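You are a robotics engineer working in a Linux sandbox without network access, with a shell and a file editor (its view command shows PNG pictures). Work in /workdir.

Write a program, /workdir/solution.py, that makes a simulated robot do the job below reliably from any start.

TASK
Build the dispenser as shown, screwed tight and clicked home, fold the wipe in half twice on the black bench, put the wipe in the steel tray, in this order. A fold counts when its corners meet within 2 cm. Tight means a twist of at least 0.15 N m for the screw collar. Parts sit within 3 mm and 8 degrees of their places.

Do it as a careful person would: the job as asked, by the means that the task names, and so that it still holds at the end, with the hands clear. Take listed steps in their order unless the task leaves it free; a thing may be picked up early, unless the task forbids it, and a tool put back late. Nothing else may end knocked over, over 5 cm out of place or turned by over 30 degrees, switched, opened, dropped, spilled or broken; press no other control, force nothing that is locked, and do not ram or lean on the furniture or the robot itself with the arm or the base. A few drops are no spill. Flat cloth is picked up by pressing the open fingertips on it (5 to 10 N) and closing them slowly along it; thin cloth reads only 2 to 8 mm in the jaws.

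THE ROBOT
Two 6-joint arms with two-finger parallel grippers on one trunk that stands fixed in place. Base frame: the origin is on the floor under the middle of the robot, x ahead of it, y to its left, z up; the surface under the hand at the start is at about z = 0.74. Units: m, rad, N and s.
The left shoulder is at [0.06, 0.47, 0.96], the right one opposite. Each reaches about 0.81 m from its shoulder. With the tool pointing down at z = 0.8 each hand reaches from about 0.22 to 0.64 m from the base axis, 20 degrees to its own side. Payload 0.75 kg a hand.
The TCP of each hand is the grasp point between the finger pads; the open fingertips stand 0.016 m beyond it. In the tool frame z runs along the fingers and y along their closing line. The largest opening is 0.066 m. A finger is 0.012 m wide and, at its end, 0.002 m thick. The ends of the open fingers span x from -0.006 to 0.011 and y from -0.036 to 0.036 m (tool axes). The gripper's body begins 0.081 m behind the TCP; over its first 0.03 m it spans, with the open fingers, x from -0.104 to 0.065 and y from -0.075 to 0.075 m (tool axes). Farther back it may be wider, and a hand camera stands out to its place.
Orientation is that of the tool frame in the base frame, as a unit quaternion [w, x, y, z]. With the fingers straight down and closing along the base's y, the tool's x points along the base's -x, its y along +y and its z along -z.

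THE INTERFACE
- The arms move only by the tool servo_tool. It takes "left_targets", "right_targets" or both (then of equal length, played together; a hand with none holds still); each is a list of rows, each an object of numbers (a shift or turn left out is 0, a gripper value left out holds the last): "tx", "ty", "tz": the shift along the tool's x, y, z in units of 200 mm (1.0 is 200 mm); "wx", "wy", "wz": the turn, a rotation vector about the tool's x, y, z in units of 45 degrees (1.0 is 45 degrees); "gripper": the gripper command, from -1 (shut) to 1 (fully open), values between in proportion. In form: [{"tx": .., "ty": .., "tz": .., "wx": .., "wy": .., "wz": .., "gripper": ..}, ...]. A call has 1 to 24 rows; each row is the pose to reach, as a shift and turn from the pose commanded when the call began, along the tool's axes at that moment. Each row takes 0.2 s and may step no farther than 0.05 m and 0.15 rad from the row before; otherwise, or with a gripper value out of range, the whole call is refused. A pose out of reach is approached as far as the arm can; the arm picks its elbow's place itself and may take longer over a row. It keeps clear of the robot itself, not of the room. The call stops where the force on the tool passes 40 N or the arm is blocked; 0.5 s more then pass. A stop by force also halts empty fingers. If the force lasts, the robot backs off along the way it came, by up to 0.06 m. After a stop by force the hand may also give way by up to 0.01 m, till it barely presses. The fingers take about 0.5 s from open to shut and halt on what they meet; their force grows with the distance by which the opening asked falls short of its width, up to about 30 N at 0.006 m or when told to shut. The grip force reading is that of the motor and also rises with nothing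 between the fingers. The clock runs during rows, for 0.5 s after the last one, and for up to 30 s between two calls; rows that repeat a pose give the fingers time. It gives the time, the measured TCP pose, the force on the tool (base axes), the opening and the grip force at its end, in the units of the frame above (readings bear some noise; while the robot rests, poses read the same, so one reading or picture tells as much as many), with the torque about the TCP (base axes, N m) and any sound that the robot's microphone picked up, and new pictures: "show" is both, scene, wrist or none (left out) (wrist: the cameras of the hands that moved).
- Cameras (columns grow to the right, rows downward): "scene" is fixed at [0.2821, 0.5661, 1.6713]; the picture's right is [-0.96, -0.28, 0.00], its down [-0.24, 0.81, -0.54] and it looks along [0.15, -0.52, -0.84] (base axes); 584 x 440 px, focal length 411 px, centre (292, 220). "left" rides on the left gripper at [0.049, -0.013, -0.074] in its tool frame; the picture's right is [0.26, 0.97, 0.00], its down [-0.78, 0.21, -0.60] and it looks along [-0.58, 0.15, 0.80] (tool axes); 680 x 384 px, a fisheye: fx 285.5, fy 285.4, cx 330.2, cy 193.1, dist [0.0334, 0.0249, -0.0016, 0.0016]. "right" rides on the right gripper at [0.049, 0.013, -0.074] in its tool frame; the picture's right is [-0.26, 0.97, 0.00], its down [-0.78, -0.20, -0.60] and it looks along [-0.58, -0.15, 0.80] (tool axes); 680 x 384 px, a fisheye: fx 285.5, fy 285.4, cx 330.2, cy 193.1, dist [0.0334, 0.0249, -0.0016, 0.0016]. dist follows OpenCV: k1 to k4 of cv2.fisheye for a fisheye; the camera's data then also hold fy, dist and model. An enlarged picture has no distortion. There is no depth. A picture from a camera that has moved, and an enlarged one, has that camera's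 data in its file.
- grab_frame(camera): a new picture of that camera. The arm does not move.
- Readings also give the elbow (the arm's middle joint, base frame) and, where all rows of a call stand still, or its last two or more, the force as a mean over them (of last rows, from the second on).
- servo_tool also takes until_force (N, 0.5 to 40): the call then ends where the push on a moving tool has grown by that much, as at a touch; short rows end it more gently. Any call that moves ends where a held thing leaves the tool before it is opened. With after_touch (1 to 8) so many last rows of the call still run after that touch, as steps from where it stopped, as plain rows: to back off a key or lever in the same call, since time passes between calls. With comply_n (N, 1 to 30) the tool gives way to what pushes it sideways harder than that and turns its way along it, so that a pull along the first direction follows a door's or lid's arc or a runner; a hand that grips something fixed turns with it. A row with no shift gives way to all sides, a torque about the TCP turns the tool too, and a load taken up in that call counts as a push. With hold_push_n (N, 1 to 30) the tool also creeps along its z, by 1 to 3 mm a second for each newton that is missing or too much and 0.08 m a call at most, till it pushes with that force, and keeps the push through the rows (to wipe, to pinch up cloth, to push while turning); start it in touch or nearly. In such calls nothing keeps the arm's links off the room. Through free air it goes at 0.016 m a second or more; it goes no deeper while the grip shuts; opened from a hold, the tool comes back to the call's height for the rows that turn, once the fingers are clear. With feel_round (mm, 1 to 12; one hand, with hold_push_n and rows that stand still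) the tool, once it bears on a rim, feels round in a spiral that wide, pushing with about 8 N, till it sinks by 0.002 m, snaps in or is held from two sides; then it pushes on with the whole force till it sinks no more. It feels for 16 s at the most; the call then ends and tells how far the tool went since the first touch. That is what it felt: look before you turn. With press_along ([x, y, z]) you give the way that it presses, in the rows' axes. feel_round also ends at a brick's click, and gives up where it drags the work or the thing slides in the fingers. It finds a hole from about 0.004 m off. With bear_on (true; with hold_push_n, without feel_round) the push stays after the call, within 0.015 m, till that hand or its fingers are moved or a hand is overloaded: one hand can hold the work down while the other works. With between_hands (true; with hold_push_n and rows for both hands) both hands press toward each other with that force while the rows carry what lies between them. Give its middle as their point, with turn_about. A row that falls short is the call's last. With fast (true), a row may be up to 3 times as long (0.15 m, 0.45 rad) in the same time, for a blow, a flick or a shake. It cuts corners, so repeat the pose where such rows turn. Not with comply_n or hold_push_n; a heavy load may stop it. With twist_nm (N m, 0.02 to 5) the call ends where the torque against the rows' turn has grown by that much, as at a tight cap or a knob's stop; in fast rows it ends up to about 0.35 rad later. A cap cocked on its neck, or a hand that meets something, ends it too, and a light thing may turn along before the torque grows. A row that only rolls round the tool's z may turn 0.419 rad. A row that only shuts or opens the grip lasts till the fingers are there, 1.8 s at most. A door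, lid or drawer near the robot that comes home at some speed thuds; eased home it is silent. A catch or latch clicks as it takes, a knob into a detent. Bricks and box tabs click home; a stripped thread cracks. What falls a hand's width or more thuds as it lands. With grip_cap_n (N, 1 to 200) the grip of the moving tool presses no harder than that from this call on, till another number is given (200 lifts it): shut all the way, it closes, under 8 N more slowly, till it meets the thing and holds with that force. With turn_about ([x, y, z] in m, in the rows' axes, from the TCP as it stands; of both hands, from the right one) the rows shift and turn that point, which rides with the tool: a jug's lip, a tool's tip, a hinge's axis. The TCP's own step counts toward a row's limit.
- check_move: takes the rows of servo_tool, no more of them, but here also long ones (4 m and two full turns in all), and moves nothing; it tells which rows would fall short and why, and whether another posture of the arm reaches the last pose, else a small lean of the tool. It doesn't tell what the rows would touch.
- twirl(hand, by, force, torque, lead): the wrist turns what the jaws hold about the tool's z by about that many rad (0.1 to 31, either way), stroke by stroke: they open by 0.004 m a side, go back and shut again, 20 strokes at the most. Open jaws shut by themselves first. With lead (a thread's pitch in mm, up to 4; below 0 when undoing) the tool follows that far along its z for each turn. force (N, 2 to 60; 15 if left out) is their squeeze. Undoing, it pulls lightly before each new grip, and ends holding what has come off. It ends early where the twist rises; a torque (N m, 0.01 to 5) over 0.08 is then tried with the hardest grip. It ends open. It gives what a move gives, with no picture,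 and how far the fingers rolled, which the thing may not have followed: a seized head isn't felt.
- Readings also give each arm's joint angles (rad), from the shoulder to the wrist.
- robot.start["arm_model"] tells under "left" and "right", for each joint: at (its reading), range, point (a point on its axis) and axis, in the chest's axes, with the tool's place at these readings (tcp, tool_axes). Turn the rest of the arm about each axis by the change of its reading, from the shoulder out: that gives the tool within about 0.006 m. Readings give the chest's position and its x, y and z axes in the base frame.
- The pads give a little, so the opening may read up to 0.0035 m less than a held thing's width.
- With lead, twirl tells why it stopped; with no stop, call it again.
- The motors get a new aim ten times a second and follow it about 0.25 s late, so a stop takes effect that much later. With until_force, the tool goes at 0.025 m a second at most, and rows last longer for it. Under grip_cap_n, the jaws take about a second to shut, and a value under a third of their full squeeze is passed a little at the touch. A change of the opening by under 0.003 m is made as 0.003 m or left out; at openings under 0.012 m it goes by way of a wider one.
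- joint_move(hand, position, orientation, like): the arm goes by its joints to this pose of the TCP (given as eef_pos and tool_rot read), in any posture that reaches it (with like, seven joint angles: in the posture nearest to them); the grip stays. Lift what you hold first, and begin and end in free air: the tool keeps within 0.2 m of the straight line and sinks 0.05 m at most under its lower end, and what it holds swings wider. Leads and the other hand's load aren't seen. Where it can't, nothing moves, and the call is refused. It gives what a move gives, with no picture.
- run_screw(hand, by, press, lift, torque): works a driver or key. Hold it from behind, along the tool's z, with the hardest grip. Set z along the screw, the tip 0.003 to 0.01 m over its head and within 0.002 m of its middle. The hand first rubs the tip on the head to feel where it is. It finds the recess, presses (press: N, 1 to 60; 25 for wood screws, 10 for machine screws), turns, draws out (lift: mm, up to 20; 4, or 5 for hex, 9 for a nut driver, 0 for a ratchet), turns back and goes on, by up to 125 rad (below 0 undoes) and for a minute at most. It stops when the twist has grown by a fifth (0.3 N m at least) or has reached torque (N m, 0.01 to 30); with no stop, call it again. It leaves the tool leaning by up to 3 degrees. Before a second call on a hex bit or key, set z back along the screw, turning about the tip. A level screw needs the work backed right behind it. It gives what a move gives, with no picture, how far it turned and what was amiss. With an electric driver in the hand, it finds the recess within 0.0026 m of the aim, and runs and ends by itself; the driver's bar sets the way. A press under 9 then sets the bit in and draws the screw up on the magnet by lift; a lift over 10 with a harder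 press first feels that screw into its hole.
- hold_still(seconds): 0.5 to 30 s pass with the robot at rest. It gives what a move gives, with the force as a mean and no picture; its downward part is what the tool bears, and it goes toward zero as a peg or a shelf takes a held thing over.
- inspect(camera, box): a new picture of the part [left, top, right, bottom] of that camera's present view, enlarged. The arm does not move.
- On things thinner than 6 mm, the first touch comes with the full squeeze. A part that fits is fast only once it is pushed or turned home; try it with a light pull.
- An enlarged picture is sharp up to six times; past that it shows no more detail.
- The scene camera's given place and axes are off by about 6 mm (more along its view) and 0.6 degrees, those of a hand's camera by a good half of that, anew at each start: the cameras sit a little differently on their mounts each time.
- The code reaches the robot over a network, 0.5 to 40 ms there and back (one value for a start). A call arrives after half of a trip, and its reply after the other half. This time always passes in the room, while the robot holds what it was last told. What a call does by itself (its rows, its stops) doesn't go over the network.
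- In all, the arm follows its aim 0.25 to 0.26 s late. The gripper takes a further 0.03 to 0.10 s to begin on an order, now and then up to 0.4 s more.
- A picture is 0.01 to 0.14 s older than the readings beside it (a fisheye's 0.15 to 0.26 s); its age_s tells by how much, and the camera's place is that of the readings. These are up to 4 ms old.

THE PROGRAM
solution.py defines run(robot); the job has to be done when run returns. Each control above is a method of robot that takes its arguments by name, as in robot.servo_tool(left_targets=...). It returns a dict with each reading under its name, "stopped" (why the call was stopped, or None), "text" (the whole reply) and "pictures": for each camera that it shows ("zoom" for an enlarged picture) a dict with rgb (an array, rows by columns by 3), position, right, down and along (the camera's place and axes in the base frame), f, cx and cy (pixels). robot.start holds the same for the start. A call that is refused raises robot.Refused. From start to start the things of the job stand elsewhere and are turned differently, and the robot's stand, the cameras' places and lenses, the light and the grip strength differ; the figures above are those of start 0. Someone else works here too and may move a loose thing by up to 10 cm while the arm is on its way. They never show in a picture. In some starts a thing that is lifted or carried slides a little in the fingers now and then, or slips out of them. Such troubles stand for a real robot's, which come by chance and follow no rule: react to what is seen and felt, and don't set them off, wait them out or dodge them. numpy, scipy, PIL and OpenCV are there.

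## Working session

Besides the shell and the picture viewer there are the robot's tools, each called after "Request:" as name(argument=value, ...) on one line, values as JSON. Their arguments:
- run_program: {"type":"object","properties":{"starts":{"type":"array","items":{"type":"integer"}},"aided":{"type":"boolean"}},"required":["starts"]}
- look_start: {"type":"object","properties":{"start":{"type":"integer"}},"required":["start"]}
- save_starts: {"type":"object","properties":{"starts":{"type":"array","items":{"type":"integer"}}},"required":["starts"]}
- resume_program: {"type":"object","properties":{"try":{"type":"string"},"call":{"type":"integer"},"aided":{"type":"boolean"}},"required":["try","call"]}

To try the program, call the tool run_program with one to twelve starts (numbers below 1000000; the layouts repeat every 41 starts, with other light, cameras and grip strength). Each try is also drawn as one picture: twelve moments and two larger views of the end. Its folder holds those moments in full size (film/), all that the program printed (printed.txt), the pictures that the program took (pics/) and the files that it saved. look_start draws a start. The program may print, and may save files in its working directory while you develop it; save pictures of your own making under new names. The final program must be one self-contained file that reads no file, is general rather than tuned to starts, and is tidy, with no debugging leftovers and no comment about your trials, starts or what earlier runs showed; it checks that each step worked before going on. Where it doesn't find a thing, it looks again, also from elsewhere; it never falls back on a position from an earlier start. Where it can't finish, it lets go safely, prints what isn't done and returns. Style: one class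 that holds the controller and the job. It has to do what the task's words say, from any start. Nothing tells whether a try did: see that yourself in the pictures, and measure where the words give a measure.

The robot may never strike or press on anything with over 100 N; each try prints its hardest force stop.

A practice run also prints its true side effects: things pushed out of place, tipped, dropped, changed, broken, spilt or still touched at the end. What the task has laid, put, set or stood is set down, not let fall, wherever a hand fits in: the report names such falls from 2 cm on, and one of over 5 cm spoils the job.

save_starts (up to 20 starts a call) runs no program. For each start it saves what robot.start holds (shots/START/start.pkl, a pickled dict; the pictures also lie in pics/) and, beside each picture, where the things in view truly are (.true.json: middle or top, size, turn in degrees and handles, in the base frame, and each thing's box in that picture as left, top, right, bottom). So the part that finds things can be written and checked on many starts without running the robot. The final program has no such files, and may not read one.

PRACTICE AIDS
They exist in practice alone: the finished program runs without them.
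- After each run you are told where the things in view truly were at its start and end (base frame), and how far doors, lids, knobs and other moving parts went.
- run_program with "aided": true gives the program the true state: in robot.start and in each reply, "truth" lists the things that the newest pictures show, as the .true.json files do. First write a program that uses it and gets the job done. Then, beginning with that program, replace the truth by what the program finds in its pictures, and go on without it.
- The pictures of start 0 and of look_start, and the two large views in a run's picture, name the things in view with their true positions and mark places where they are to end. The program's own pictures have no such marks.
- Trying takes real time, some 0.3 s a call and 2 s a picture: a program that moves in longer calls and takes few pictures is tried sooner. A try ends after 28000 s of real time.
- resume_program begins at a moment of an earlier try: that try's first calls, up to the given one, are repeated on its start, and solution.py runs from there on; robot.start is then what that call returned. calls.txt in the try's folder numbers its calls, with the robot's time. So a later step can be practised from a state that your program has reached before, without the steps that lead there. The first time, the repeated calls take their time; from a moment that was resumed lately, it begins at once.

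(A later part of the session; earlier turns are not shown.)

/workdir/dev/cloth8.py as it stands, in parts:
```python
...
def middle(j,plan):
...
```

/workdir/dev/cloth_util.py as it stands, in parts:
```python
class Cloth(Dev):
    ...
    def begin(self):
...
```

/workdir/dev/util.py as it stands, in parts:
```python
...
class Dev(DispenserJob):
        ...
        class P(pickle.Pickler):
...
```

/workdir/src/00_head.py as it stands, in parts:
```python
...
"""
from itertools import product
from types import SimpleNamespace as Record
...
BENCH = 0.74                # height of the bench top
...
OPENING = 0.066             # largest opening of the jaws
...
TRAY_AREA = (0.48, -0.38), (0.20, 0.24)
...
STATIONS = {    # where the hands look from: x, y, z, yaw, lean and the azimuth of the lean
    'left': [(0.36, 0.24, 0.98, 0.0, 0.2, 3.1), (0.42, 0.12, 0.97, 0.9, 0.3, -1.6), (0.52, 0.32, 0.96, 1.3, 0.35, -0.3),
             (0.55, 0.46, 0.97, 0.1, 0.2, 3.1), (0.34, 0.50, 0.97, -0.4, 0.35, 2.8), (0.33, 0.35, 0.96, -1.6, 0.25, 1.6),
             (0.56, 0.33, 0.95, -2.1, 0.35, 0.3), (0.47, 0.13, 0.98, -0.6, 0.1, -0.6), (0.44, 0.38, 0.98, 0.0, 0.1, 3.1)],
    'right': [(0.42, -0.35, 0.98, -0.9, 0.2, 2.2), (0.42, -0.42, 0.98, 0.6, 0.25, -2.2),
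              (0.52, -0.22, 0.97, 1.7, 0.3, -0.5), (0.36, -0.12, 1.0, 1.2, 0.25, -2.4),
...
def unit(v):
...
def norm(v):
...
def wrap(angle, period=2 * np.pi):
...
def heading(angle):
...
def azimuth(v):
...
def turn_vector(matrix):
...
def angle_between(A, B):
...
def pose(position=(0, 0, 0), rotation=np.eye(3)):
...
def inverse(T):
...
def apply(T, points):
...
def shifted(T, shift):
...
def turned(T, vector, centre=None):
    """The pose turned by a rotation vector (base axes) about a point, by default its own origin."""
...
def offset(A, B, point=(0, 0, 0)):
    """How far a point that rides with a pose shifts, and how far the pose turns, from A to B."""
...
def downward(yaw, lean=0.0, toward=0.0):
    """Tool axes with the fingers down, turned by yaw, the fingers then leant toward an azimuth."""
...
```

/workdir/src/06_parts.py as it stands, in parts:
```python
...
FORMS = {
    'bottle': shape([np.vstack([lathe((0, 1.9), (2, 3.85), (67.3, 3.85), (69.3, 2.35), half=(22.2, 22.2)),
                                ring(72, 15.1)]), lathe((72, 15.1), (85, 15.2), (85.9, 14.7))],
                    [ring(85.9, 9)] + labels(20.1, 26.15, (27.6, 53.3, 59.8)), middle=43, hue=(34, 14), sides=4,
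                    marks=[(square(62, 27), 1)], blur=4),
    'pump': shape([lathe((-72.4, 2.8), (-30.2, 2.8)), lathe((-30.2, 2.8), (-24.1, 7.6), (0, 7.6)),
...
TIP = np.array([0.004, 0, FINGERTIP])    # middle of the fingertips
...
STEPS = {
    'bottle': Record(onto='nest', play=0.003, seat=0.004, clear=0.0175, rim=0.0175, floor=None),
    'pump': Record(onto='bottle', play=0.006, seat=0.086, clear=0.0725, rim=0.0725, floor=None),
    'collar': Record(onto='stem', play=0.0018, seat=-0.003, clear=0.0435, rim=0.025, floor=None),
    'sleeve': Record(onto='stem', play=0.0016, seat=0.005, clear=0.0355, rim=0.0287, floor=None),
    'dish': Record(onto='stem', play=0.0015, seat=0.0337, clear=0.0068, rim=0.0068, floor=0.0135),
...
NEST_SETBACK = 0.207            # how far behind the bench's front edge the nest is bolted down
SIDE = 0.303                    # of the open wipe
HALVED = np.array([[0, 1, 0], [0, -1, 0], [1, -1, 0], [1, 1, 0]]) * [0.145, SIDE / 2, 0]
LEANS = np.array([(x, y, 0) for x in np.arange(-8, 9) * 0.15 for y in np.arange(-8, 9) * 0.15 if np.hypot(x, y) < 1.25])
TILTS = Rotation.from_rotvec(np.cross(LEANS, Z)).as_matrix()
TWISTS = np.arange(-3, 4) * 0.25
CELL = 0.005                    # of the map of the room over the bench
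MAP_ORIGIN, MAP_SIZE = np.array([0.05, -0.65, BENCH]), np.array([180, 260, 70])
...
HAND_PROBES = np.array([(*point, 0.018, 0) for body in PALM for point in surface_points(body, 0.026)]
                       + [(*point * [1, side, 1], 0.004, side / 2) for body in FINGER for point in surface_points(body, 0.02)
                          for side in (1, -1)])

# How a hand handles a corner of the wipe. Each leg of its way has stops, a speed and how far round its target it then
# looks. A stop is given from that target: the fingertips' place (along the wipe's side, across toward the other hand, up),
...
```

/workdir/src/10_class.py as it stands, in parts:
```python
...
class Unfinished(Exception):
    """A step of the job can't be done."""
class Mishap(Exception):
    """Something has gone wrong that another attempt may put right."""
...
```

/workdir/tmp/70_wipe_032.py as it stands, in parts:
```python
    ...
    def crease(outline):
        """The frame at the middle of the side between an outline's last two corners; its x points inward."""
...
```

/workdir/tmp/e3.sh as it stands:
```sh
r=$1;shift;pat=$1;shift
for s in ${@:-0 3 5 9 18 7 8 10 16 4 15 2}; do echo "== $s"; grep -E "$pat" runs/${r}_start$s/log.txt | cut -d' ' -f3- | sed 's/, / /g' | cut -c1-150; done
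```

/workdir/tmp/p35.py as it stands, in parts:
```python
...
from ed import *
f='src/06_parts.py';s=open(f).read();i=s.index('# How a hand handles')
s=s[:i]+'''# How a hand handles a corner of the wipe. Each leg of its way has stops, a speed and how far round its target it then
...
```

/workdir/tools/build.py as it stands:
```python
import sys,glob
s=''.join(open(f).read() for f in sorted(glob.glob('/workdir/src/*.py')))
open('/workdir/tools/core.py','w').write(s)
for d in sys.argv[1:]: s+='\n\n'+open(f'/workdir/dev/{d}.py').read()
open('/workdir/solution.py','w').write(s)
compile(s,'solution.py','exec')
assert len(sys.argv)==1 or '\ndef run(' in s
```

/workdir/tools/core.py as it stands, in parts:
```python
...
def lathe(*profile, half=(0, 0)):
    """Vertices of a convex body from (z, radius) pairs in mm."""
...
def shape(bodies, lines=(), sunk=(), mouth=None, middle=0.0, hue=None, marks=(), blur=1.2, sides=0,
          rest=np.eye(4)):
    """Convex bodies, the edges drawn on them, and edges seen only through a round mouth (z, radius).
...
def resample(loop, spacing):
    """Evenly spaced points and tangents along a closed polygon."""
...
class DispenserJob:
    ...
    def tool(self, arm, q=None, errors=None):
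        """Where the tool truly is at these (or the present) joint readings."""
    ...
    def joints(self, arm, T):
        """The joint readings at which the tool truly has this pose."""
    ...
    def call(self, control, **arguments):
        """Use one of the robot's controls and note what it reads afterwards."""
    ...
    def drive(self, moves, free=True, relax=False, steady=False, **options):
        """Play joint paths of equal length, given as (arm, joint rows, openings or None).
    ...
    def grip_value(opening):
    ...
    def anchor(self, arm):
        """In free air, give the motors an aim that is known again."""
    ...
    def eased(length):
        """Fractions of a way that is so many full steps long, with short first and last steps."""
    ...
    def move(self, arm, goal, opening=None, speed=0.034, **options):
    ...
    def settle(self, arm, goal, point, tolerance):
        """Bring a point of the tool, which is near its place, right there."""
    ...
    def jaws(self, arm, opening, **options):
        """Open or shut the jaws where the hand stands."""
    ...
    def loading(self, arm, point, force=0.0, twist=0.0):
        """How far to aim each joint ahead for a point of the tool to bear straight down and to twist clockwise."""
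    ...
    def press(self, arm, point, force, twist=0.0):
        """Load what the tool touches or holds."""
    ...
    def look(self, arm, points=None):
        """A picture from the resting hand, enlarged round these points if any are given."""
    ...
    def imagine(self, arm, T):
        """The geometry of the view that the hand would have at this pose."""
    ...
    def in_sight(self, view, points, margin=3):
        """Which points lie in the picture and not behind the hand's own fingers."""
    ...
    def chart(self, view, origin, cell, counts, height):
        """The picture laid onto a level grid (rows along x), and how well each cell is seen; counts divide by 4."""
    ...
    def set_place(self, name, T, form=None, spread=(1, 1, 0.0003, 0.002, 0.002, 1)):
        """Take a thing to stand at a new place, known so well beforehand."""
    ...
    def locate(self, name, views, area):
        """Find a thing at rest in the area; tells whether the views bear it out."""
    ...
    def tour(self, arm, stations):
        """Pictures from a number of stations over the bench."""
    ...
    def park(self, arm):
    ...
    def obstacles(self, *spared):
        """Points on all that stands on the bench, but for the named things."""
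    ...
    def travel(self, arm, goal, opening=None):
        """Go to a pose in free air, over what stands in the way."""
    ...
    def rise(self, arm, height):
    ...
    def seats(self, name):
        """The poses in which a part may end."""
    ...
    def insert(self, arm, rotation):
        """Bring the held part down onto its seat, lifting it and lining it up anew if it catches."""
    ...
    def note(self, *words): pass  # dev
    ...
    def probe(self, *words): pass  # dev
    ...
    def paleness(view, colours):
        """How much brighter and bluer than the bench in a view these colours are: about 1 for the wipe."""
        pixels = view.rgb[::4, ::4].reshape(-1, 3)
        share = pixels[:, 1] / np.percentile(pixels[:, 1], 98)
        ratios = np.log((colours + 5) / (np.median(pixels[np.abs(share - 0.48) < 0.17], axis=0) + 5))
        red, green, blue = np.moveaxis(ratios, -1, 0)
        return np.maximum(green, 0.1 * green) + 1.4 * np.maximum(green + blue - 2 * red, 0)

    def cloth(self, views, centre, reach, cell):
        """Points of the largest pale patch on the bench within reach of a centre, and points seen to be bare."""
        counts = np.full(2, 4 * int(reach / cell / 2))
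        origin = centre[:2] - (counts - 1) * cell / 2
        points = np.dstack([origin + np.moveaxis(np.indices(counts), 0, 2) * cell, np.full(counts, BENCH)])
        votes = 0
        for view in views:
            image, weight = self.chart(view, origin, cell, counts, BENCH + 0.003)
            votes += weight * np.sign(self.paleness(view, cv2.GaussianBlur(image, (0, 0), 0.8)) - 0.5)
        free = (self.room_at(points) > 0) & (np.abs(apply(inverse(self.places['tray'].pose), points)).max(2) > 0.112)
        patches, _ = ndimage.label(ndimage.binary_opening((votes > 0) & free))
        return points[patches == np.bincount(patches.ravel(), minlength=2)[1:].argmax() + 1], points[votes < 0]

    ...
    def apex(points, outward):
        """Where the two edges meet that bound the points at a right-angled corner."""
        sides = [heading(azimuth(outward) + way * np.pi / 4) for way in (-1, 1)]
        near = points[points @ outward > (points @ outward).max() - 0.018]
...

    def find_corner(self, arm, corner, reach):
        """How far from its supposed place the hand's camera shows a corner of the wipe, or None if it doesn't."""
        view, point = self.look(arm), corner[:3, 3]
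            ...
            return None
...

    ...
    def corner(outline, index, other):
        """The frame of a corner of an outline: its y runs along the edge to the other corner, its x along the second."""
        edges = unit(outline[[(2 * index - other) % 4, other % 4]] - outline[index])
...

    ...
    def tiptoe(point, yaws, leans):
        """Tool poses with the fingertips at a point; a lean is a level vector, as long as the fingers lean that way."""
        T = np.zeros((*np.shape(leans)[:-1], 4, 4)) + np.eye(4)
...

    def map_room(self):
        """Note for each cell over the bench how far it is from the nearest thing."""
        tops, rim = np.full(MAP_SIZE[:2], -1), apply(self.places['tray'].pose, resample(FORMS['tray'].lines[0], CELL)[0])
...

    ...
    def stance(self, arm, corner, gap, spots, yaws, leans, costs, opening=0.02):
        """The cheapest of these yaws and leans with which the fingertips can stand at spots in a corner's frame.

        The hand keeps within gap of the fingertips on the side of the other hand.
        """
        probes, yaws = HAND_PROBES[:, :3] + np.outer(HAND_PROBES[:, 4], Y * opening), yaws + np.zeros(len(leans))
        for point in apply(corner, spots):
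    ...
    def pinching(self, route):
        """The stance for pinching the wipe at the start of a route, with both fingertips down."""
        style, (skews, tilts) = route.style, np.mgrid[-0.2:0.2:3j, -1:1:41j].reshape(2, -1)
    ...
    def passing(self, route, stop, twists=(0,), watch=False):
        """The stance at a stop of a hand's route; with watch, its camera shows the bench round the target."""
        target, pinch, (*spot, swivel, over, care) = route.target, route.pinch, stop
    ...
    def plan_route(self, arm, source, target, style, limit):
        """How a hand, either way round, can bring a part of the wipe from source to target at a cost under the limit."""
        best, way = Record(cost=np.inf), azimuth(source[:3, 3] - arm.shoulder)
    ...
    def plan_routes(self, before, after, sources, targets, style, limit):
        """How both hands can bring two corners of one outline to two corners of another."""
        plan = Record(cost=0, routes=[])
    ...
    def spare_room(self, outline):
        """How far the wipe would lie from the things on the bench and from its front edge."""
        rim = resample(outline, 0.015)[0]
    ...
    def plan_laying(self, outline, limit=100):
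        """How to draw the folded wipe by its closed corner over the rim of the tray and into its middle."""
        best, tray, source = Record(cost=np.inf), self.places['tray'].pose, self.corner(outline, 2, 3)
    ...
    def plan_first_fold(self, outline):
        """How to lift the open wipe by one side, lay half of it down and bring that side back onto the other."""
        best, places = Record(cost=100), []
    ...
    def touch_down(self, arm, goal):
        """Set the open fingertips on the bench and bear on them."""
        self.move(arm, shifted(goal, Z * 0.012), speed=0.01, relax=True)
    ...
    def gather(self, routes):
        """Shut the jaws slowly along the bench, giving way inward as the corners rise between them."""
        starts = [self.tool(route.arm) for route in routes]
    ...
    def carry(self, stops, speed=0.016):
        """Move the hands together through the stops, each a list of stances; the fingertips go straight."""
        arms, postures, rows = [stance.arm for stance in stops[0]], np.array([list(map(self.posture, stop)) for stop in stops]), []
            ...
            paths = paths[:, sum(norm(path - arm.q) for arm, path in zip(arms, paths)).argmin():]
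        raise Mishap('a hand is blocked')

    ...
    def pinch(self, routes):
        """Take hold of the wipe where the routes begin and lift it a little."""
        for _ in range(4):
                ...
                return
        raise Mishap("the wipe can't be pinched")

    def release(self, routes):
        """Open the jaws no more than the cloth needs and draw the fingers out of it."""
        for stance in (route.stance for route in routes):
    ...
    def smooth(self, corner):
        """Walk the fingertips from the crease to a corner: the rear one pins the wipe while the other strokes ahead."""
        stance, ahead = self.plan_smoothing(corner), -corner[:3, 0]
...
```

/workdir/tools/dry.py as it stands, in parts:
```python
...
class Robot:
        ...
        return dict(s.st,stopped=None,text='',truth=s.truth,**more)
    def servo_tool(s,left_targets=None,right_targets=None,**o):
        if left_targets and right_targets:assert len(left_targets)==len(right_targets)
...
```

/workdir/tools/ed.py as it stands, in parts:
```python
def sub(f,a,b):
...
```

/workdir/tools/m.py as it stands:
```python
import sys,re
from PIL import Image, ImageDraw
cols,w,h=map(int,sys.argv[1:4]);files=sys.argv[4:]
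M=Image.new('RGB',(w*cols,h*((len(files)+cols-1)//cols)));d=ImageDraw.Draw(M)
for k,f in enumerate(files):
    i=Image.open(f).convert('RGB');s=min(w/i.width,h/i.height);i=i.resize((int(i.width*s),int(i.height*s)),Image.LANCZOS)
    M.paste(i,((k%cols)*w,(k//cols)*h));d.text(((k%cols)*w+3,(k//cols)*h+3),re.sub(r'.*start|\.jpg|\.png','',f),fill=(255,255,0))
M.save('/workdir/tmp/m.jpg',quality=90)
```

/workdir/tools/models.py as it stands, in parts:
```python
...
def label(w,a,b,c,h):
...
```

```bash
cd /workdir && cat src/60_build.py | cut -c1-200 | tail -n +251; tail -c 1500 dev/cache.py | grep -o "'[a-z0-9 ]*':" | tr '\n' ' '; grep -n "built\|STEPS" dev/cloth1[0-7].py dev/spy.py dev/cloth_util.py
```

```text
    def lay_out(self):
        """Make sure of all the parts, and fetch forward those that the dispenser would stand in the way of."""
        for name in ('nest', *STEPS):
            if name not in self.places:
                self.find(name)
        for _ in STEPS:
            if not any(self.shift_part(self.left, name, cost - 2) for name, cost in self.awkward_parts(self.left).items()):
                break

    def tool_for(self, arm, rotation, origin, yaw=None):
        """The tool pose, with axes near these, that holds the part upright at this place."""
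        part = rotation @ arm.held.pose[:3, :3]
        part = turn(swing(part[:, 2], Z)) @ part
        if yaw is not None:
            part = turn(Z * wrap(yaw - azimuth(part[:, 0]), np.pi / 2)) @ part
        return pose(origin, part) @ inverse(arm.held.pose)

    def line_up(self, arm, rotation):
        """Look at the work and at the held part from close by; gives the tool pose that seats the part, or None."""
        name = arm.held.name
        step, place = STEPS[name], self.places[STEPS[name].onto]
        yaw = azimuth(place.pose[:, 0]) if name == 'bottle' else None
        above = self.tool_for(arm, rotation, place.pose[:3, 3] + Z * (step.seat + step.clear + 0.016), yaw)
        asides = [Z * 0] + [far * heading(side) for far in (0.018, 0.032, 0.05) for side in np.arange(8) * np.pi / 4]
        self.travel(arm, self.viewpoint(arm, step.onto, [shifted(above, aside) for aside in asides]))
        base = self.sight(arm, step.onto, 0.008)
        base = place.pose if base is None else base
        if not self.check_held(arm):
            return None
        top = apply(base, Z * place.form.corners[:, 2].max())
        return self.tool_for(arm, rotation, np.r_[top[:2], base[2, 3] + step.seat], yaw)

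    def enter(self, arm, goal):
        """Ease the held part past the edge on which it may catch; tells whether it has got past."""
        step = STEPS[arm.held.name]
        nose = apply(arm.held.pose, Z * arm.held.form.corners[:, 2].min())
        slant = self.slant(arm, apply(goal, nose) + Z * step.rim)
        ready = shifted(goal, Z * step.rim - slant * 0.004)
        self.move(arm, ready, speed=0.008, relax=True)
        self.settle(arm, ready, nose, step.play / 3)
        self.before = offset(ready, self.tool(arm), nose)[:3]  # dev
        for _ in range(3):
            depth = step.rim - offset(goal, self.tool(arm), nose)[2]
            if depth < 0.004:
                self.nudge(arm, nose, slant * max(0.0045 - depth, 0.003))
        depth = step.rim - offset(goal, self.tool(arm), nose)[2]
        self.after = offset(shifted(goal, Z * step.rim + slant * depth), self.tool(arm), nose)[:3], depth  # dev
        self.note('entered', depth * 1000, self.before + slant * self.before[2], self.after[0], arm.force[2])  # dev
        if depth > 0.0025 and step.floor:
            return self.check_held(arm) and (self.tool(arm) @ arm.held.pose)[2, 2] > np.cos(0.07)
        return depth > 0.0025

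    def insert(self, arm, rotation):
        """Bring the held part down onto its seat, lifting it and lining it up anew if it catches."""
        name = arm.held.name
        step = STEPS[name]
        for attempt in range(14):
            goal = self.line_up(arm, turn(Z * 0.13 * np.sin(2 * attempt)) @ rotation)
            if goal is None:
                break
            goal = shifted(goal, heading(2.4 * attempt) * 0.0005 * np.sqrt(max(0, attempt - 2)))
            above = shifted(goal, Z * (step.clear + 0.014))
            self.travel(arm, above)
            if self.enter(arm, goal) and self.lower(arm, goal, np.arange(-0.002, step.rim - 0.008, 0.015)[::-1]) < 0.0045:
                return goal
            self.probe(name, 'caught')  # dev
            self.move(arm, above, speed=0.008, free=False)
            self.stir()
        self.put_aside(arm)
        raise Mishap(f'the {name} would not go on')

    def stir(self):
        """The bottle is loose in the nest: after a touch, all that is built may stand a little differently."""
        for name in self.built:
            self.renew_place('stem' if name == 'pump' else name)

    def push_home(self, arm, name, goal):
        """Press a push fit till it snaps: first in the grip, then with the fingertips on its middle."""
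        held, rotation = arm.held, goal[:3, :3]
        for force in (10, 17):
            if 'snap' not in self.sounds:
                self.press(arm, held.pose[:3, 3], force)
                self.note('press', force, offset(goal, self.tool(arm), PAD), arm.force)  # dev
                self.probe(name, 'pressed')  # dev
        top = apply(self.tool(arm) @ held.pose, Z * STEPS[name].floor)
        self.let_go(arm, held.opening)
        if 'snap' not in self.sounds:
            self.jaws(arm, 0)
            touch = pose(top - rotation @ TIP, rotation)
            self.move(arm, shifted(touch, Z * 0.012), speed=0.01, relax=True)
            self.settle(arm, shifted(touch, Z * 0.012), TIP, 0.001)
            self.lower(arm, touch, (0.003, -0.003))
            for force in (18, 25, 31):
                if 'snap' not in self.sounds:
                    self.press(arm, TIP, force)
                    self.note('press top', force, offset(touch, self.tool(arm), TIP), arm.force)  # dev
                    self.probe(name, 'pressed')  # dev
            self.ease(arm)
            self.rise(arm, 0.03)

    def fit_part(self, name):
        """Put the next part in its place and see that it is there."""
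        arm, step = self.left, STEPS[name]
        for needed in (step.onto, name):
            if needed not in self.places:
                self.find(needed)
        for last_chance in (False, True):
            plan = self.plan_fitting(arm, name)
            if last_chance or (plan and plan.cost < AWKWARD) or not self.shift_part(arm, name, plan.cost - 2 if plan else np.inf):
                break
        if not plan:
            self.lose(name, "can't be reached where it is")
        self.pick(arm, name, plan)
        self.sounds = ''
        goal = self.insert(arm, plan.end[:3, :3])
        part = self.tool(arm) @ arm.held.pose
        if step.floor:
            self.push_home(arm, name, goal)
        else:
            self.let_go(arm, plan.opening)
        self.stir()
        height = self.level(name)
        self.set_place(name, pose([*part[:2, 3], height], turn(Z * azimuth(part[:, 0]))), spread=(1, 1, 0.004, 0.05, 0.05, 1))
        seen = self.visit(arm, name, self.easy_rotation(arm, part[:3, 3]))
        self.probe(name, 'done')  # dev
        if step.floor:
            if 'snap' not in self.sounds:
                raise Mishap(f'the {name} has not snapped home')
        elif seen is None:
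            self.lose(name, 'has not stayed in its place')
        elif seen[2, 3] > height + 0.005 or seen[2, 2] < np.cos(0.13):
            raise Mishap(f'the {name} is not right down')
        part = self.places.pop(name).pose
        self.set_place('stem' if name == 'pump' else name, pose([*part[:2, 3], height], turn(Z * azimuth(part[:, 0]))),
                       spread=(1, 1, 0.002 if name == 'collar' else 0.0005, 0.006, 0.006, 1))
        self.built.append(name)

    def easy_rotation(self, arm, point):
        """Tool axes that suit the arm over a point, with the wrist rolled about as it is now."""
        way = (point - arm.shoulder)[:2]
        return downward(azimuth(way) - np.clip(arm.q[5], -2.3, 2.3), np.clip((norm(way) - 0.42) * 2.4, -0.3, 0.6), azimuth(way))

    def plan_stroke(self, arm):
        """The longest stroke round the collar that the arm has room for: its first tool axes and its angle."""
        centre, cloud = self.places['collar'].pose[:3, 3] + Z * 0.0055, self.obstacles('collar', 'bottle')
        first, best = azimuth(centre - arm.shoulder) + 2.7, (0.0, None)
        for pitch in (0, 0.2, 0.35, 0.5, 0.65):
            rotations = [turn(Z * (first - 0.1 * i)) @ downward(0, pitch) for i in range(55)]
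            poses = [pose(centre - R @ HUB, R) for R in rotations]
            usable = [max(self.strain(arm, T), self.strain(arm, shifted(T, Z * 0.03)) - 0.2) < 0.75
                      and self.clearance(arm, T, OPENING, cloud) > 0.004 for T in poses]
            for run, in ndimage.find_objects(ndimage.label(usable)[0]):
                angle = 0.1 * (run.stop - run.start - 1)
                if angle > 1.15 * best[0]:
                    best = (angle, rotations[run.start])
        if best[0] < 0.3:
            raise Unfinished('the arm has no room to turn the collar')
        return best

    def stroke(self, arm, angle, rotation):
        """Turn the collar on with a light grip and, where it stops, tighten it; tells whether it is tight."""
        seen = self.visit(arm, 'collar', rotation)
        centre = (self.places['collar'].pose if seen is None else seen)[:3, 3] + Z * 0.0055
        goal = pose(centre - rotation @ HUB, rotation)
        self.travel(arm, shifted(goal, Z * 0.025))
        self.move(arm, goal, 0.056, speed=0.01, relax=True)
        self.settle(arm, goal, HUB, 0.001)
        self.jaws(arm, 0, grip_cap_n=12)
        if abs(arm.width - GRIPS['collar'][0][1]) > 0.004:
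            self.let_go(arm, 0.056)
            raise Mishap('the collar was not between the fingers')
        start, load = self.tool(arm), self.loading(arm, HUB, force=3)
        angles = np.linspace(0, angle, int(angle / 0.1) + 2)[1:]
        path = [self.joints(arm, shifted(turned(goal, -Z * a, centre), -Z * LEAD * a)) + load for a in angles]
        reply = self.drive([(arm, path, None)], free=False, steady=rotation[2, 2] < -0.999, twist_nm=0.18)
        done = wrap(-turn_vector(self.tool(arm)[:3, :3] @ start[:3, :3].T)[2] - 2.8) + 2.8
        self.note('turn', angle, rotation[2, 2], done, offset(goal, self.tool(arm), HUB)[:3], arm.force, arm.torque[2])  # dev
        self.probe('collar', 'turn')  # dev
        tight = False
        if reply['stopped']:
            self.jaws(arm, 0, grip_cap_n=200)
            for _ in range(10):
                if not tight:
                    self.press(arm, HUB, 3, twist=0.55)
                    self.note('tighten', offset(goal, self.tool(arm), HUB), arm.force, arm.torque[2])  # dev
                    tight = arm.torque[2] > 0.42
            self.probe('collar', 'tight')  # dev
        self.let_go(arm, 0.056)
        place = self.places['collar']
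        place.guess[2, 3] = max(place.guess[2, 3] - LEAD * done, self.level('pump') + COLLAR_HOME)
        self.stir()
        return tight

    def screw_collar(self):
        """Screw the collar down stroke by stroke, and see that it is tight only once it is right down."""
        arm = self.left
        angle, rotation = self.plan_stroke(arm)
        if not any(self.stroke(arm, angle, rotation) for _ in range(int(16 / angle) + 2)):
            raise Mishap('the collar does not get tight')
        seen = self.visit(arm, 'collar', self.easy_rotation(arm, self.places['collar'].pose[:3, 3]))
        self.probe('collar', 'screwed')  # dev
        if seen is None or seen[2, 3] > self.level('pump') + COLLAR_HOME + 0.0035:
            raise Mishap('the collar has jammed before it was down')

    def build_dispenser(self):
        self.persist(self.lay_out)
        for name in STEPS:
            self.persist(self.fit_part, name)
            if name == 'collar':
                self.persist(self.screw_collar, attempts=3)
            self.save(name)  # dev

    def note(self, *words): pass  # dev
    def trace(self, *words): pass  # dev
    def probe(self, *words): pass  # dev
'corner 3': 'leaflet': 'bottle': 'collar': 'sleeve': 'cover': 'stand': 'nest': 'dish': 'pump': 'tray': 
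```

```bash
cd /workdir && grep -h "stance .*seen" runs/03[345]_start*/log.txt | awk '{print $4, ($NF=="None")}' | sort | uniq -c; grep -H "seen None" runs/03[345]_start*/log.txt | cut -c1-150; bash tmp/e3.sh 035 "AT 2 down" | cut -c1-40 | paste - - - ; bash tmp/e3.sh 035 "stance .*seen|OUTLINE" 0 3 5 8 16 | cut -c1-150; cat dev/cloth16.py | tail -22
```

```text
     83 left 0
      4 left 1
     92 right 0
      3 right 1
runs/033_start16/log.txt:73 148s stance right [ 0.368 -0.106  0.74 ] yaw 63.7737 lean 0.8000 cost 1.2229 seen None
runs/033_start8/log.txt:59 129s stance left [ 0.324 -0.031  0.74 ] yaw -17.7536 lean 0.5500 cost 0.7285 seen None
runs/034_start7/log.txt:58 128s stance left [ 0.306 -0.03   0.74 ] yaw -31.7054 lean 0.4900 cost 1.6291 seen None
runs/034_start8/log.txt:61 132s stance left [ 0.337 -0.004  0.74 ] yaw -21.2490 lean 0.6000 cost 0.6118 seen None
runs/035_start3/log.txt:59 130s stance right [ 0.38  -0.149  0.74 ] yaw 84.8946 lean 0.5500 cost 1.1351 seen None
runs/035_start4/log.txt:72 150s stance right [ 0.363 -0.079  0.74 ] yaw 73.2035 lean 0.8000 cost 0.8859 seen None
runs/035_start8/log.txt:60 131s stance left [ 0.326 -0.028  0.74 ] yaw -19.9340 lean 0.5500 cost 0.5092 seen None
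== 0	AT 2 down l tip (19 26 17) corners (-9 4	AT 2 down r tip (24 36 22) corners (27 1
== 3	AT 2 down l tip (21 25 21) corners (-24 	AT 2 down r tip (24 34 19) corners (52 1
== 5	AT 2 down l tip (23 24 18) corners (-11 	AT 2 down r tip (23 27 16) corners w 2.5
== 9	AT 2 down l tip (21 24 19) corners (-1 4	AT 2 down r tip (26 39 20) corners (40 1
== 18	AT 2 down l tip (21 25 21) corners (-20 	AT 2 down r tip (24 30 16) corners w 2.3
== 7	AT 2 down l tip (23 24 20) corners (-25 	AT 2 down r tip (25 32 13) corners w 2.3
== 8	AT 2 down l tip (19 24 18) corners (-33 	AT 2 down r tip (26 28 14) corners (28 1
== 10	AT 2 down l tip (21 26 23) corners (-19 	AT 2 down r tip (23 29 18) corners w 2.9
== 16	AT 2 down l tip (18 30 22) corners (-15 	AT 2 down r tip (25 34 18) corners (47 1
== 4	AT 2 down l tip (22 22 18) corners (-26 	AT 2 down r tip (25 30 16) corners w 1.3
== 15	AT 2 down l tip (20 25 19) corners (-11 	AT 2 down r tip (25 29 14) corners w 2.5
== 2	AT 2 down l tip (20 24 19) corners (-20 	AT 2 down r tip (25 28 18) corners (34 1
== 0
stance left [0.318 0.117 0.74 ] yaw -47.4029 lean 0.0500 cost 0.0582 seen [-0.3  1.6  0. ]
stance right [ 0.308 -0.163  0.74 ] yaw 42.4355 lean 0.0000 cost 0.0755 seen [-0.7 -1.2  0. ]
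OUTLINE ((528 162 0) (312 -50 0) (410 -155 0) (642 66 0))
stance left [ 0.333 -0.045  0.74 ] yaw -1.2498 lean 0.6000 cost 0.7779 seen [-0.1  3.3  0. ]
stance right [ 0.407 -0.125  0.74 ] yaw 88.2922 lean 0.5500 cost 1.1008 seen [-5.4  8.1  0. ]
== 3
stance left [0.343 0.121 0.74 ] yaw -44.5645 lean 0.0000 cost 0.1565 seen [-0.5 -0.5  0. ]
stance right [ 0.347 -0.157  0.74 ] yaw 45.3674 lean 0.0500 cost 0.0575 seen [-0.5 -0.6  0. ]
OUTLINE ((514 139 0) (284 -58 0) (375 -170 0) (616 36 0))
stance left [ 0.307 -0.06   0.74 ] yaw 6.3353 lean 0.4410 cost 132.3389 seen [-2.1  1.8  0. ]
stance right [ 0.38  -0.149  0.74 ] yaw 84.8946 lean 0.5500 cost 1.1351 seen None
== 5
stance left [0.371 0.158 0.74 ] yaw -46.4497 lean 0.0500 cost 0.0950 seen [-0.4  0.7  0. ]
stance right [ 0.367 -0.121  0.74 ] yaw 43.3491 lean 0.0000 cost 0.0978 seen [ 0.3 -2.4  0. ]
OUTLINE ((545 185 0) (312 -11 0) (410 -126 0) (643 77 0))
stance left [ 0.328 -0.013  0.74 ] yaw -4.7758 lean 0.6000 cost 0.3951 seen [-3.7  1.4  0. ]
stance right [ 0.413 -0.11   0.74 ] yaw 85.8219 lean 0.6000 cost 0.7870 seen [ 0.5 -1.6  0. ]
== 8
stance left [0.225 0.147 0.74 ] yaw -27.7013 lean -0.4900 cost 2.0421 seen [-0.3 -1.3  0. ]
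stance right [ 0.255 -0.128  0.74 ] yaw 39.4398 lean -0.2450 cost 0.9759 seen [-0.6  1.1  0. ]
OUTLINE ((580 112 0) (309 -19 0) (368 -149 0) (652 -9 0))
stance left [ 0.326 -0.028  0.74 ] yaw -19.9340 lean 0.5500 cost 0.5092 seen None
stance right [ 0.369 -0.13   0.74 ] yaw 81.7886 lean 0.7350 cost 1.3302 seen [-4.1  3.1  0. ]
== 16
stance left [0.342 0.116 0.74 ] yaw -45.9214 lean 0.1000 cost 0.0569 seen [-0.4 -0.4  0. ]
stance right [ 0.339 -0.163  0.74 ] yaw 44.1172 lean 0.0500 cost 0.0612 seen [-0.7  0.6  0. ]
OUTLINE ((509 208 0) (288 -3 0) (387 -113 0) (615 110 0))
stance left [ 0.309 -0.005  0.74 ] yaw -2.1757 lean 0.5000 cost 130.8847 seen [1.  3.3 0. ]
stance right [ 0.383 -0.095  0.74 ] yaw 88.1918 lean 0.7000 cost 0.5778 seen [-5.2  3.3  0. ]
    pickle.dump(dict(view={**vars(v),'arm':v.arm.name,'rgb':None},balance=v.arm.balance,tool=j.tool(v.arm),C=C,own=(j.own+j.gauge)[j.ids],phase=j.phase,tag=tag),open('t%02d.pkl'%j.n,'wb'));j.n+=1
    return layers(j,tag+' #%d c%.0f'%(j.n-1,s.cost))[:,:2]
def centre(j,C,ids):
    j.ids=ids;j.C=shifted(C,((j.own+j.gauge)[ids[0]]-C[:3,3])*[1,1,0])
def main(j,robot):
    L,R=j.arms;j.robot=Spy(robot,j);j.begin();k=LIST.index(j.layout);j.map_room()
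    j.phase=1;p=j.plan_first_fold(j.wipe);j.note('PLAN',p.cost,j.mm(p.result))
    a,b=[int(np.argmin(norm(j.own-r.source[:3,3]))) for r in p.routes];order=[(2*a-b)%4,a,b,(2*b-a)%4]
    j.bring(p.routes);j.release(p.routes);j.wipe=p.result
    for r,ids in zip(p.routes,(order[:2],order[:1:-1])):centre(j,r.target,ids);layers(j,'laid'+r.arm.name[0])
    j.phase=2;j.find_wipe();gaps(j,'fold1');j.note('OUTLINE',j.mm(j.wipe))
    p=j.plan_second_fold(j.wipe,1500);j.note('PLAN',p.cost)
    j.ids=order=order if min(norm(j.own[b]-r.source[:3,3]) for r in p.routes)<0.1 else order[::-1]
    j.bring(p.routes);j.release(p.routes);j.wipe=p.result
    C,M=[r.target for r in p.routes]
    for T,tag in((C,'C'),(M,'M'))[::1 if k%2 else -1]:
        if j.plan_smoothing(T).cost<130:j.smooth(T);j.shot('smooth'+tag,j.wc,0.12);layers(j,'smooth'+tag)
    peer(j,'M',M);centre(j,j.C,order);peer(j,'C')
    j.phase=3;j.find_wipe();gaps(j,'fold2');j.note('OUTLINE',j.mm(j.wipe));centre(j,j.corner(j.wipe,0,1),order)
    p=j.plan_laying(j.wipe,600);j.note('PLAN',p.cost);j.bring(p.routes);j.release(p.routes);j.wipe=p.result
    centre(j,shifted(j.corner(j.wipe,0,1),Z*0.004),order);peer(j,'tray')
    gaps(j,'end')
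```

```bash
cd /workdir && for s in 0 9 3; do awk '/OUTLINE/{n++} n==1' runs/035_start$s/log.txt | grep -E "stances|AT 2 (leg|down)|settle" | awk '/stances/{k++} k>=1' | sed '/AT 2 down r/q' | cut -d' ' -f3- | sed 's/corners.* w/w/' | cut -c1-190; done; for s in 3 4 8; do python tools/m.py 1 10 10 runs/035_start$s/t08_corner.jpg >/dev/null; done; python tools/m.py 6 260 260 $(for s in 3 4 8 0 5 16; do ls runs/035_start$s/t0[89]_corner.jpg; done)
```

```text
stances ((0 bend 3 4 yaw 18 46 43)) ((0 bend 2 8 yaw 80 49 52))
AT 2 leg l tip (210 2 107) w 3.6
AT 2 leg r tip (217 46 114) w 2.2
stances ((0 bend 3 4 yaw 18 46 43) (-1 bend 62 8 yaw 20 -26 74)) ((0 bend 2 8 yaw 80 49 52) (-2 bend 65 14 yaw 90 -15 54))
AT 2 leg l tip (144 8 86) w 3.6
AT 2 leg r tip (149 41 91) w 2.2
stances ((1 bend 33 9 yaw 41 92 86) (5 bend 65 65 yaw 84 69 64) (6 bend 54 85 yaw 107 48 64)) ((5 bend 65 29 yaw 26 -5 64) (9 bend 45 89 yaw -40 -38 75) (11 bend 49 86 yaw -40 -59 76))
AT 2 leg l tip (19 26 17) w 2.2
AT 2 leg r tip (23 39 23) w 2.2
settle [-1.9  0.7] 1.5140
settle [ 6.8 -7.6] -4.9421
settle [ 6.7 -7.9] -5.0293
settle [ 6.8 -7.4] -5.1194
settle [ 6.3 -7.5] -4.4901
settle [ 6.  -6.8] -4.6793
settle [ 6.  -6.5] -4.4764
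settle [ 5.5 -6.2] -4.0927
AT 2 down l tip (19 26 17) w 2.2
AT 2 down r tip (24 36 22) w 2.2
stances ((0 bend 5 7 yaw 20 63 51)) ((0 bend 0 7 yaw 76 55 47))
AT 2 leg l tip (211 -3 110) w 1.9
AT 2 leg r tip (217 38 115) w 2.3
stances ((0 bend 5 7 yaw 20 63 51) (0 bend 69 11 yaw -4 -12 51)) ((0 bend 0 7 yaw 76 55 47) (-1 bend 66 20 yaw 81 -20 66))
AT 2 leg l tip (144 3 86) w 1.9
AT 2 leg r tip (148 33 90) w 2.3
stances ((1 bend 30 32 yaw 60 95 66) (5 bend 73 61 yaw 74 84 54) (7 bend 74 78 yaw 89 63 51)) ((5 bend 52 25 yaw 13 2 85) (9 bend 57 76 yaw -31 -19 87) (11 bend 53 98 yaw -45 -31 56))
AT 2 leg l tip (22 23 17) w 1.9
AT 2 leg r tip (26 42 21) w 2.3
settle [-0.3  0.2] 1.2582
settle [ 9.5 -7.9] -3.6178
settle [ 9.5 -8. ] -3.8766
settle [ 9.5 -8.1] -3.2332
settle [ 8.8 -8.1] -2.8250
settle [ 8.  -8.1] -2.6445
settle [ 8.3 -6.4] -3.1951
settle [ 7.3 -6.2] -2.6543
AT 2 down l tip (21 24 19) w 1.9
AT 2 down r tip (26 39 20) w 2.3
stances ((0 bend 3 7 yaw 21 64 47)) ((0 bend 0 7 yaw 77 53 49))
AT 2 leg l tip (212 6 112) w 2.5
AT 2 leg r tip (216 36 115) w 1.4
stances ((0 bend 3 7 yaw 21 64 47) (0 bend 70 16 yaw -3 -11 52)) ((0 bend 0 7 yaw 77 53 49) (-1 bend 73 12 yaw 82 -32 55))
AT 2 leg l tip (145 11 88) w 2.5
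AT 2 leg r tip (149 32 92) w 1.4
stances ((1 bend 32 32 yaw 61 95 60) (6 bend 76 60 yaw 75 85 49) (7 bend 88 63 yaw 75 53 57)) ((5 bend 51 28 yaw 13 0 85) (9 bend 54 72 yaw -30 -31 98) (10 bend 44 90 yaw -45 -32 77))
AT 2 leg l tip (22 25 19) w 2.5
AT 2 leg r tip (25 37 19) w 1.4
settle [-2.5 -0.1] -0.5270
settle [-1.  -0.6] -0.4973
settle [ 6.3 -6.2] -0.1272
settle [ 6.5 -6. ] -0.3017
settle [ 6.3 -5.6] -0.0871
settle [ 5.5 -4.7] -0.2043
settle [ 4.9 -4.9] -0.0190
settle [ 4.5 -4. ] -0.4815
settle [ 4.8 -2.7] -0.4082
AT 2 down l tip (21 25 21) w 2.5
AT 2 down r tip (24 34 19) w 1.4
```

View /workdir/tmp/m.jpg

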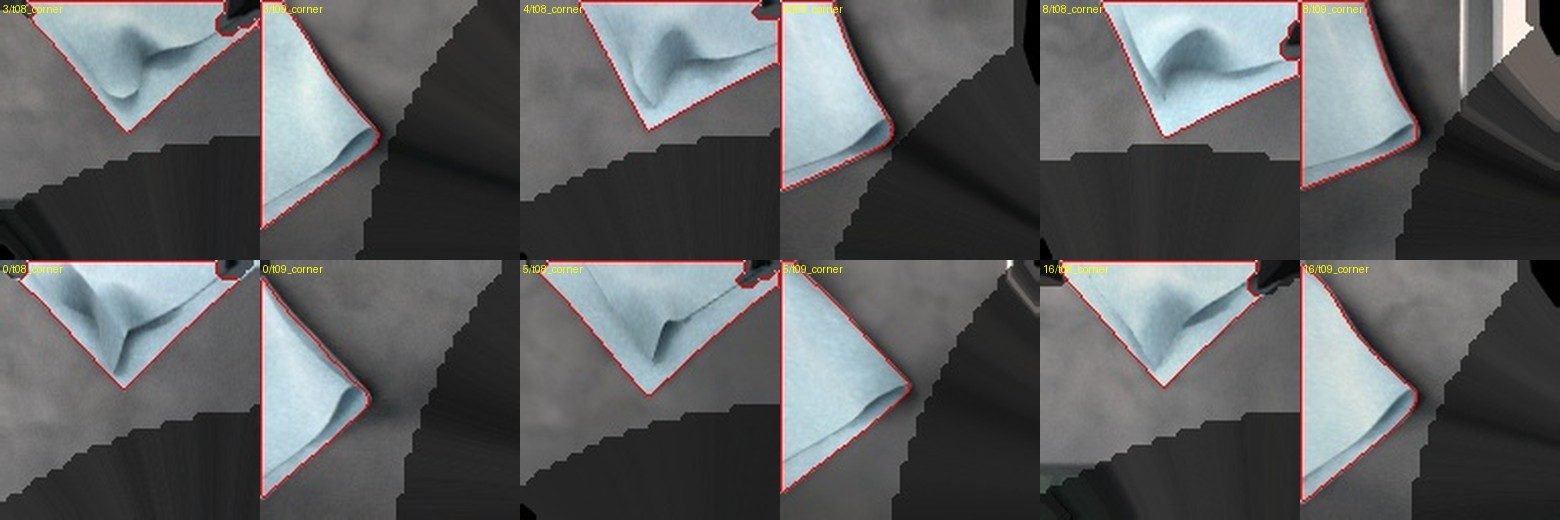

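```bash
cd /workdir && cp src/70_wipe.py tmp/70_wipe_035.py && cp src/06_parts.py tmp/06_parts_035.py && cat > src/70_wipe.py <<'E'

    # ------------------------------------------------------------------ seeing the wipe

    @staticmethod
    def paleness(view, colours):
        """How much brighter and bluer than the bench in a view these colours are: about 1 for the wipe."""
        pixels = view.rgb[::4, ::4].reshape(-1, 3)
        share = pixels[:, 1] / np.percentile(pixels[:, 1], 98)
        ratios = np.log((colours + 5) / (np.median(pixels[np.abs(share - 0.48) < 0.17], axis=0) + 5))
        red, green, blue = np.moveaxis(ratios, -1, 0)
        return np.maximum(green, 0.1 * green) + 1.4 * np.maximum(green + blue - 2 * red, 0)

    def cloth(self, views, centre, reach, cell):
        """Points of the largest pale patch on the bench within reach of a centre, and points seen to be bare."""
        counts = np.full(2, 4 * int(reach / cell / 2))
        origin = centre[:2] - (counts - 1) * cell / 2
        points = np.dstack([origin + np.moveaxis(np.indices(counts), 0, 2) * cell, np.full(counts, BENCH)])
        votes = 0
        for view in views:
            image, weight = self.chart(view, origin, cell, counts, BENCH + 0.003)
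            votes += weight * np.sign(self.paleness(view, cv2.GaussianBlur(image, (0, 0), 0.8)) - 0.5)
        free = (self.room_at(points) > 0) & (np.abs(apply(inverse(self.places['tray'].pose), points)).max(2) > 0.112)
        patches, _ = ndimage.label(ndimage.binary_opening((votes > 0) & free))
        return points[patches == np.bincount(patches.ravel(), minlength=2)[1:].argmax() + 1], points[votes < 0]

    def overlook(self, centre, aside=0.0):
        """Three pictures from the right hand, high over a spot or a little to one side of it."""
        arm = self.right
        way = azimuth(centre - arm.shoulder) + aside
        spot = arm.shoulder + heading(way) * np.clip(norm((centre - arm.shoulder)[:2]) - 0.12, 0.3, 0.45)
        return self.tour(arm, [(*spot[:2], 0.97, way + yaw, lean, way) for yaw, lean in ((0.6, 0), (0, -0.35), (-0.6, 0))])

    def find_tray(self):
        """See where the tray stands now, and map the room that is left over the bench."""
        last = self.places.pop('tray', None)
        views = self.overlook(last.pose[:3, 3]) if last else []
        if not (last and self.locate('tray', views, (last.pose[:3, 3], 0.13))
                or self.locate('tray', views + self.tour(self.right, STATIONS['right']), TRAY_AREA)):
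            raise Mishap('the tray is nowhere to be seen')
        self.map_room()

    def find_wipe(self):
        """Look down on the wipe; gives its corners, in the order of the supposed outline whose sides it has."""
        centre, views = self.outlines[0].mean(0), []
        for aside in (0, 0.25, -0.25):
            views += self.overlook(centre, aside)
            points, _ = self.cloth(views, centre, 0.32, 0.002)
            self.show_cloth('wipe', views, centre, 0.32, 0.002, points)  # dev
            for outline in self.outlines if len(points) > 2000 else ():
                centre, corner = points.mean(0), self.corner(outline, 0, 1)
                first = self.bisector(corner) + np.pi
                first += wrap(np.radians(cv2.minAreaRect(points[:, :2].astype(np.float32))[2] + 45) - first, np.pi / 2)
                step = -np.sign(np.linalg.det(corner)) * np.pi / 2
                seen = np.array([self.apex(points, heading(first + i * step)) for i in range(4)])
                self.note('OUTLINE', *seen[:, :2], self.sides(seen), self.sides(outline))  # dev
                if np.abs(self.sides(seen) - self.sides(outline)).max() < 0.035:
                    self.outlines = [seen]
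                    return seen
        raise Unfinished("the wipe doesn't lie flat and square")

    @staticmethod
    def sides(outline):
        return norm(outline - np.roll(outline, -1, axis=0))

    @staticmethod
    def apex(points, outward):
        """Where the two edges meet that bound the points at a right-angled corner."""
        sides = [heading(azimuth(outward) + way * np.pi / 4) for way in (-1, 1)]
        near = points[points @ outward > (points @ outward).max() - 0.018]
        return Z * BENCH + sum(side * np.percentile(near @ side, 99) for side in sides)

    def find_corner(self, arm, corner, reach, bluntness=0.02):
        """How far from its supposed place the hand's camera shows a corner of the wipe, or None if it doesn't."""
        view, point = self.look(arm), corner[:3, 3]
        points, bare = self.cloth([view], point, reach + 0.025, 0.001)
        self.show_cloth('corner', [view], point, reach + 0.025, 0.001, points, corner)  # dev
        if len(points) < 300:
            return None
        apex = self.apex(points, -heading(self.bisector(corner)))
        self.seen(arm, corner, apex - point, np.sum(norm(bare - apex) < 0.015), norm(points - apex).min())  # dev
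        plain = np.sum(norm(bare - apex) < 0.015) > 100 and norm(points - apex).min() < bluntness
        return apex - point if plain and norm(apex - point) < reach else None

    # ------------------------------------------------------------------ planning for the wipe

    @staticmethod
    def corner(outline, index, other):
        """The frame of a corner of an outline: its y runs along the edge to the other corner, its x along the second."""
        edges = unit(outline[[(2 * index - other) % 4, other % 4]] - outline[index])
        return pose(outline[index], np.vstack([edges, Z]).T)

    @staticmethod
    def bisector(corner):
        return azimuth(corner[:, 0] + corner[:, 1])

    @staticmethod
    def halved_pose(outline):
        """The frame of the halved wipe: in the middle of its open side, with x toward the crease."""
        return pose(outline[:2].mean(0), turn(Z * (azimuth(outline[0] - outline[1]) - np.pi / 2)))

    @staticmethod
    def tiptoe(point, yaws, leans):
        """Tool poses with the fingertips at a point; a lean is a level vector, as long as the fingers lean that way."""
        T = np.zeros((*np.shape(leans)[:-1], 4, 4)) + np.eye(4)
        turns = Rotation.from_rotvec(np.cross(leans, Z)) * Rotation.from_rotvec(np.multiply.outer(yaws, Z))
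        T[..., :3, :3] = turns.as_matrix() @ downward(0)
        return shifted(T, point - T[..., :3, :3] @ TIP + Z * 0.005 * np.abs(T[..., 2, :1]))

    def posture(self, stance):
        return self.joints(stance.arm, self.tiptoe(stance.point, stance.yaw, stance.lean))

    def map_room(self):
        """Note for each cell over the bench how far it is from the nearest thing."""
        tops, rim = np.full(MAP_SIZE[:2], -1), apply(self.places['tray'].pose, resample(FORMS['tray'].lines[0], CELL)[0])
        cells = np.clip(np.round((np.vstack([self.obstacles('tray'), rim]) - MAP_ORIGIN) / CELL).astype(int), 0, MAP_SIZE - 1)
        np.maximum.at(tops, tuple(cells[:, :2].T), cells[:, 2])
        self.room = ndimage.distance_transform_edt(ndimage.grey_closing(tops, 5)[..., None] < np.arange(MAP_SIZE[2])) * CELL

    def room_at(self, points):
        cells = np.clip(((points - MAP_ORIGIN) / CELL + 0.5).astype(int), 0, MAP_SIZE - 1)
        return self.room[cells[..., 0], cells[..., 1], cells[..., 2]]

    def spare_room(self, outline):
        """How far the wipe would lie from the things on the bench and from its front edge."""
        rim = resample(outline, 0.015)[0]
        return min(self.room_at(rim).min(), outline[:, 0].min() - self.places['nest'].pose[0, 3] + NEST_SETBACK)

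    def leeway(self, arm, point, postures, opening):
        """The room round hand and forearm in each posture with the fingertips at a point, and the hand's probes."""
        q = postures + arm.errors[:6]
        elbow = Rotation.from_euler('ZY', np.c_[q[:, 0], q[:, 1] + q[:, 2]])
        turns = (elbow * Rotation.from_euler('ZYZ', q[:, 3:])).as_matrix().transpose(0, 2, 1)
        point = point + Z * 0.005 * np.abs(turns[:, :1, 2:])
        hand = point + (HAND_PROBES[:, :3] + np.outer(HAND_PROBES[:, 4], Y * opening) - TIP) @ turns
        forearm = point - [TIP + Z * arm.lengths[2]] @ turns - elbow.apply(Z)[:, None] * np.arange(0, 0.25, 0.04)[:, None]
        rooms = np.minimum(self.room_at(hand), hand[..., 2] - BENCH + 0.012) - HAND_PROBES[:, 3]
        return np.minimum(rooms.min(1), self.room_at(forearm).min(1) - 0.05), hand

    def stance(self, arm, corner, gap, spots, yaws, leans, costs, opening=0.02, before=None):
        """The cheapest of these yaws and leans with which the fingertips can stand at spots in a corner's frame.

        The hand keeps within gap of the fingertips on the side of the other hand, and clear of things on its way
        from the stance before. A cost of 100 or more means that it is out of easy reach or short of room.
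        """
        yaws = yaws + np.zeros(len(leans))
        for point in apply(corner, spots):
            T = self.tiptoe(point, yaws, leans)
            q, strain = self.joints(arm, T), self.strain(arm, T)
            costs = costs + strain ** 2 + 100 * (strain > 0.95) * strain + 100 * (np.abs(q[:, 5] - q[:, 0] + yaws) > np.pi)
            q, yaws, leans, costs = (each[costs < costs.min() + 50] for each in (q, yaws, leans, costs))
            room, hand = self.leeway(arm, point, q, opening)
            room = np.minimum(room, gap - ((hand - point) @ corner[:3, 1]).max(1))
            for share in (0.25, 0.5, 0.75) if before else ():
                between = point + share * (before.point - point), q + share * (self.posture(before) - q)
                room = np.minimum(room, self.leeway(arm, *between, opening)[0] + 0.005)
            costs = costs + 0.5 * np.exp(-np.maximum(room, 0) / 0.01) + (room < 0) * (100 - 1e4 * room)
        best = costs.argmin()
        return Record(arm=arm, point=apply(corner, spots[0]), yaw=yaws[best], lean=leans[best], cost=costs[best])

    def pinching(self, route):
        """The stance for pinching the wipe at the start of a route, with both fingertips down."""
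        style, (skews, tilts) = route.style, np.mgrid[-0.2:0.2:3j, -1:1:41j].reshape(2, -1)
        spots, leans = np.outer([style.bite, style.bite + style.give], X + Y), heading(route.yaw + skews) * tilts[:, None]
        costs = 2.5 * norm(leans - heading(self.bisector(route.source)) * style.lean) ** 2 + 12 * skews ** 2
        return self.stance(route.arm, route.source, style.gap, spots, route.yaw + skews, leans, costs, style.opening)

    def pressing(self, arm, frame, spots, yaw):
        """The stance for pressing both open fingertips on spots of the wipe."""
        leans = np.outer(np.arange(-20, 21) * 0.05, heading(yaw))
        return self.stance(arm, frame, np.inf, spots, yaw, leans, norm(leans) ** 2, OPENING)

    def passing(self, route, stop, before=None, watch=False):
        """The stance at a stop of a hand's route; with watch, its camera shows the bench round the target."""
        target, pinch, (*spot, swivel, over, care) = route.target, route.pinch, stop
        side, twists = np.sign(np.linalg.det(target)), TWISTS if before else [0]
        wanted = (turn(Z * (route.turn + side * swivel)) @ turn(np.cross(Z, route.source[:3, 0]) * over)
                  @ self.tiptoe(0, pinch.yaw, pinch.lean)[:3, :3])
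        rest, rough = downward(0) @ wanted.T @ TILTS, pinch.yaw + route.turn + side * (swivel + 0.62 * over)
        yaws = rough + np.clip(wrap(azimuth(rest[:, 0] + np.cross(rest[:, 1], Z)) - rough), -0.5, 0.5)
        yaws, leans = np.add.outer(twists, yaws).ravel(), np.tile(LEANS, (len(twists), 1))
        T = self.tiptoe(apply(target, spot), yaws, leans)
        costs = care * np.arccos(np.clip((np.sum(T[:, :3, :3] * wanted, (1, 2)) - 1) / 2, -1, 1)) ** 2
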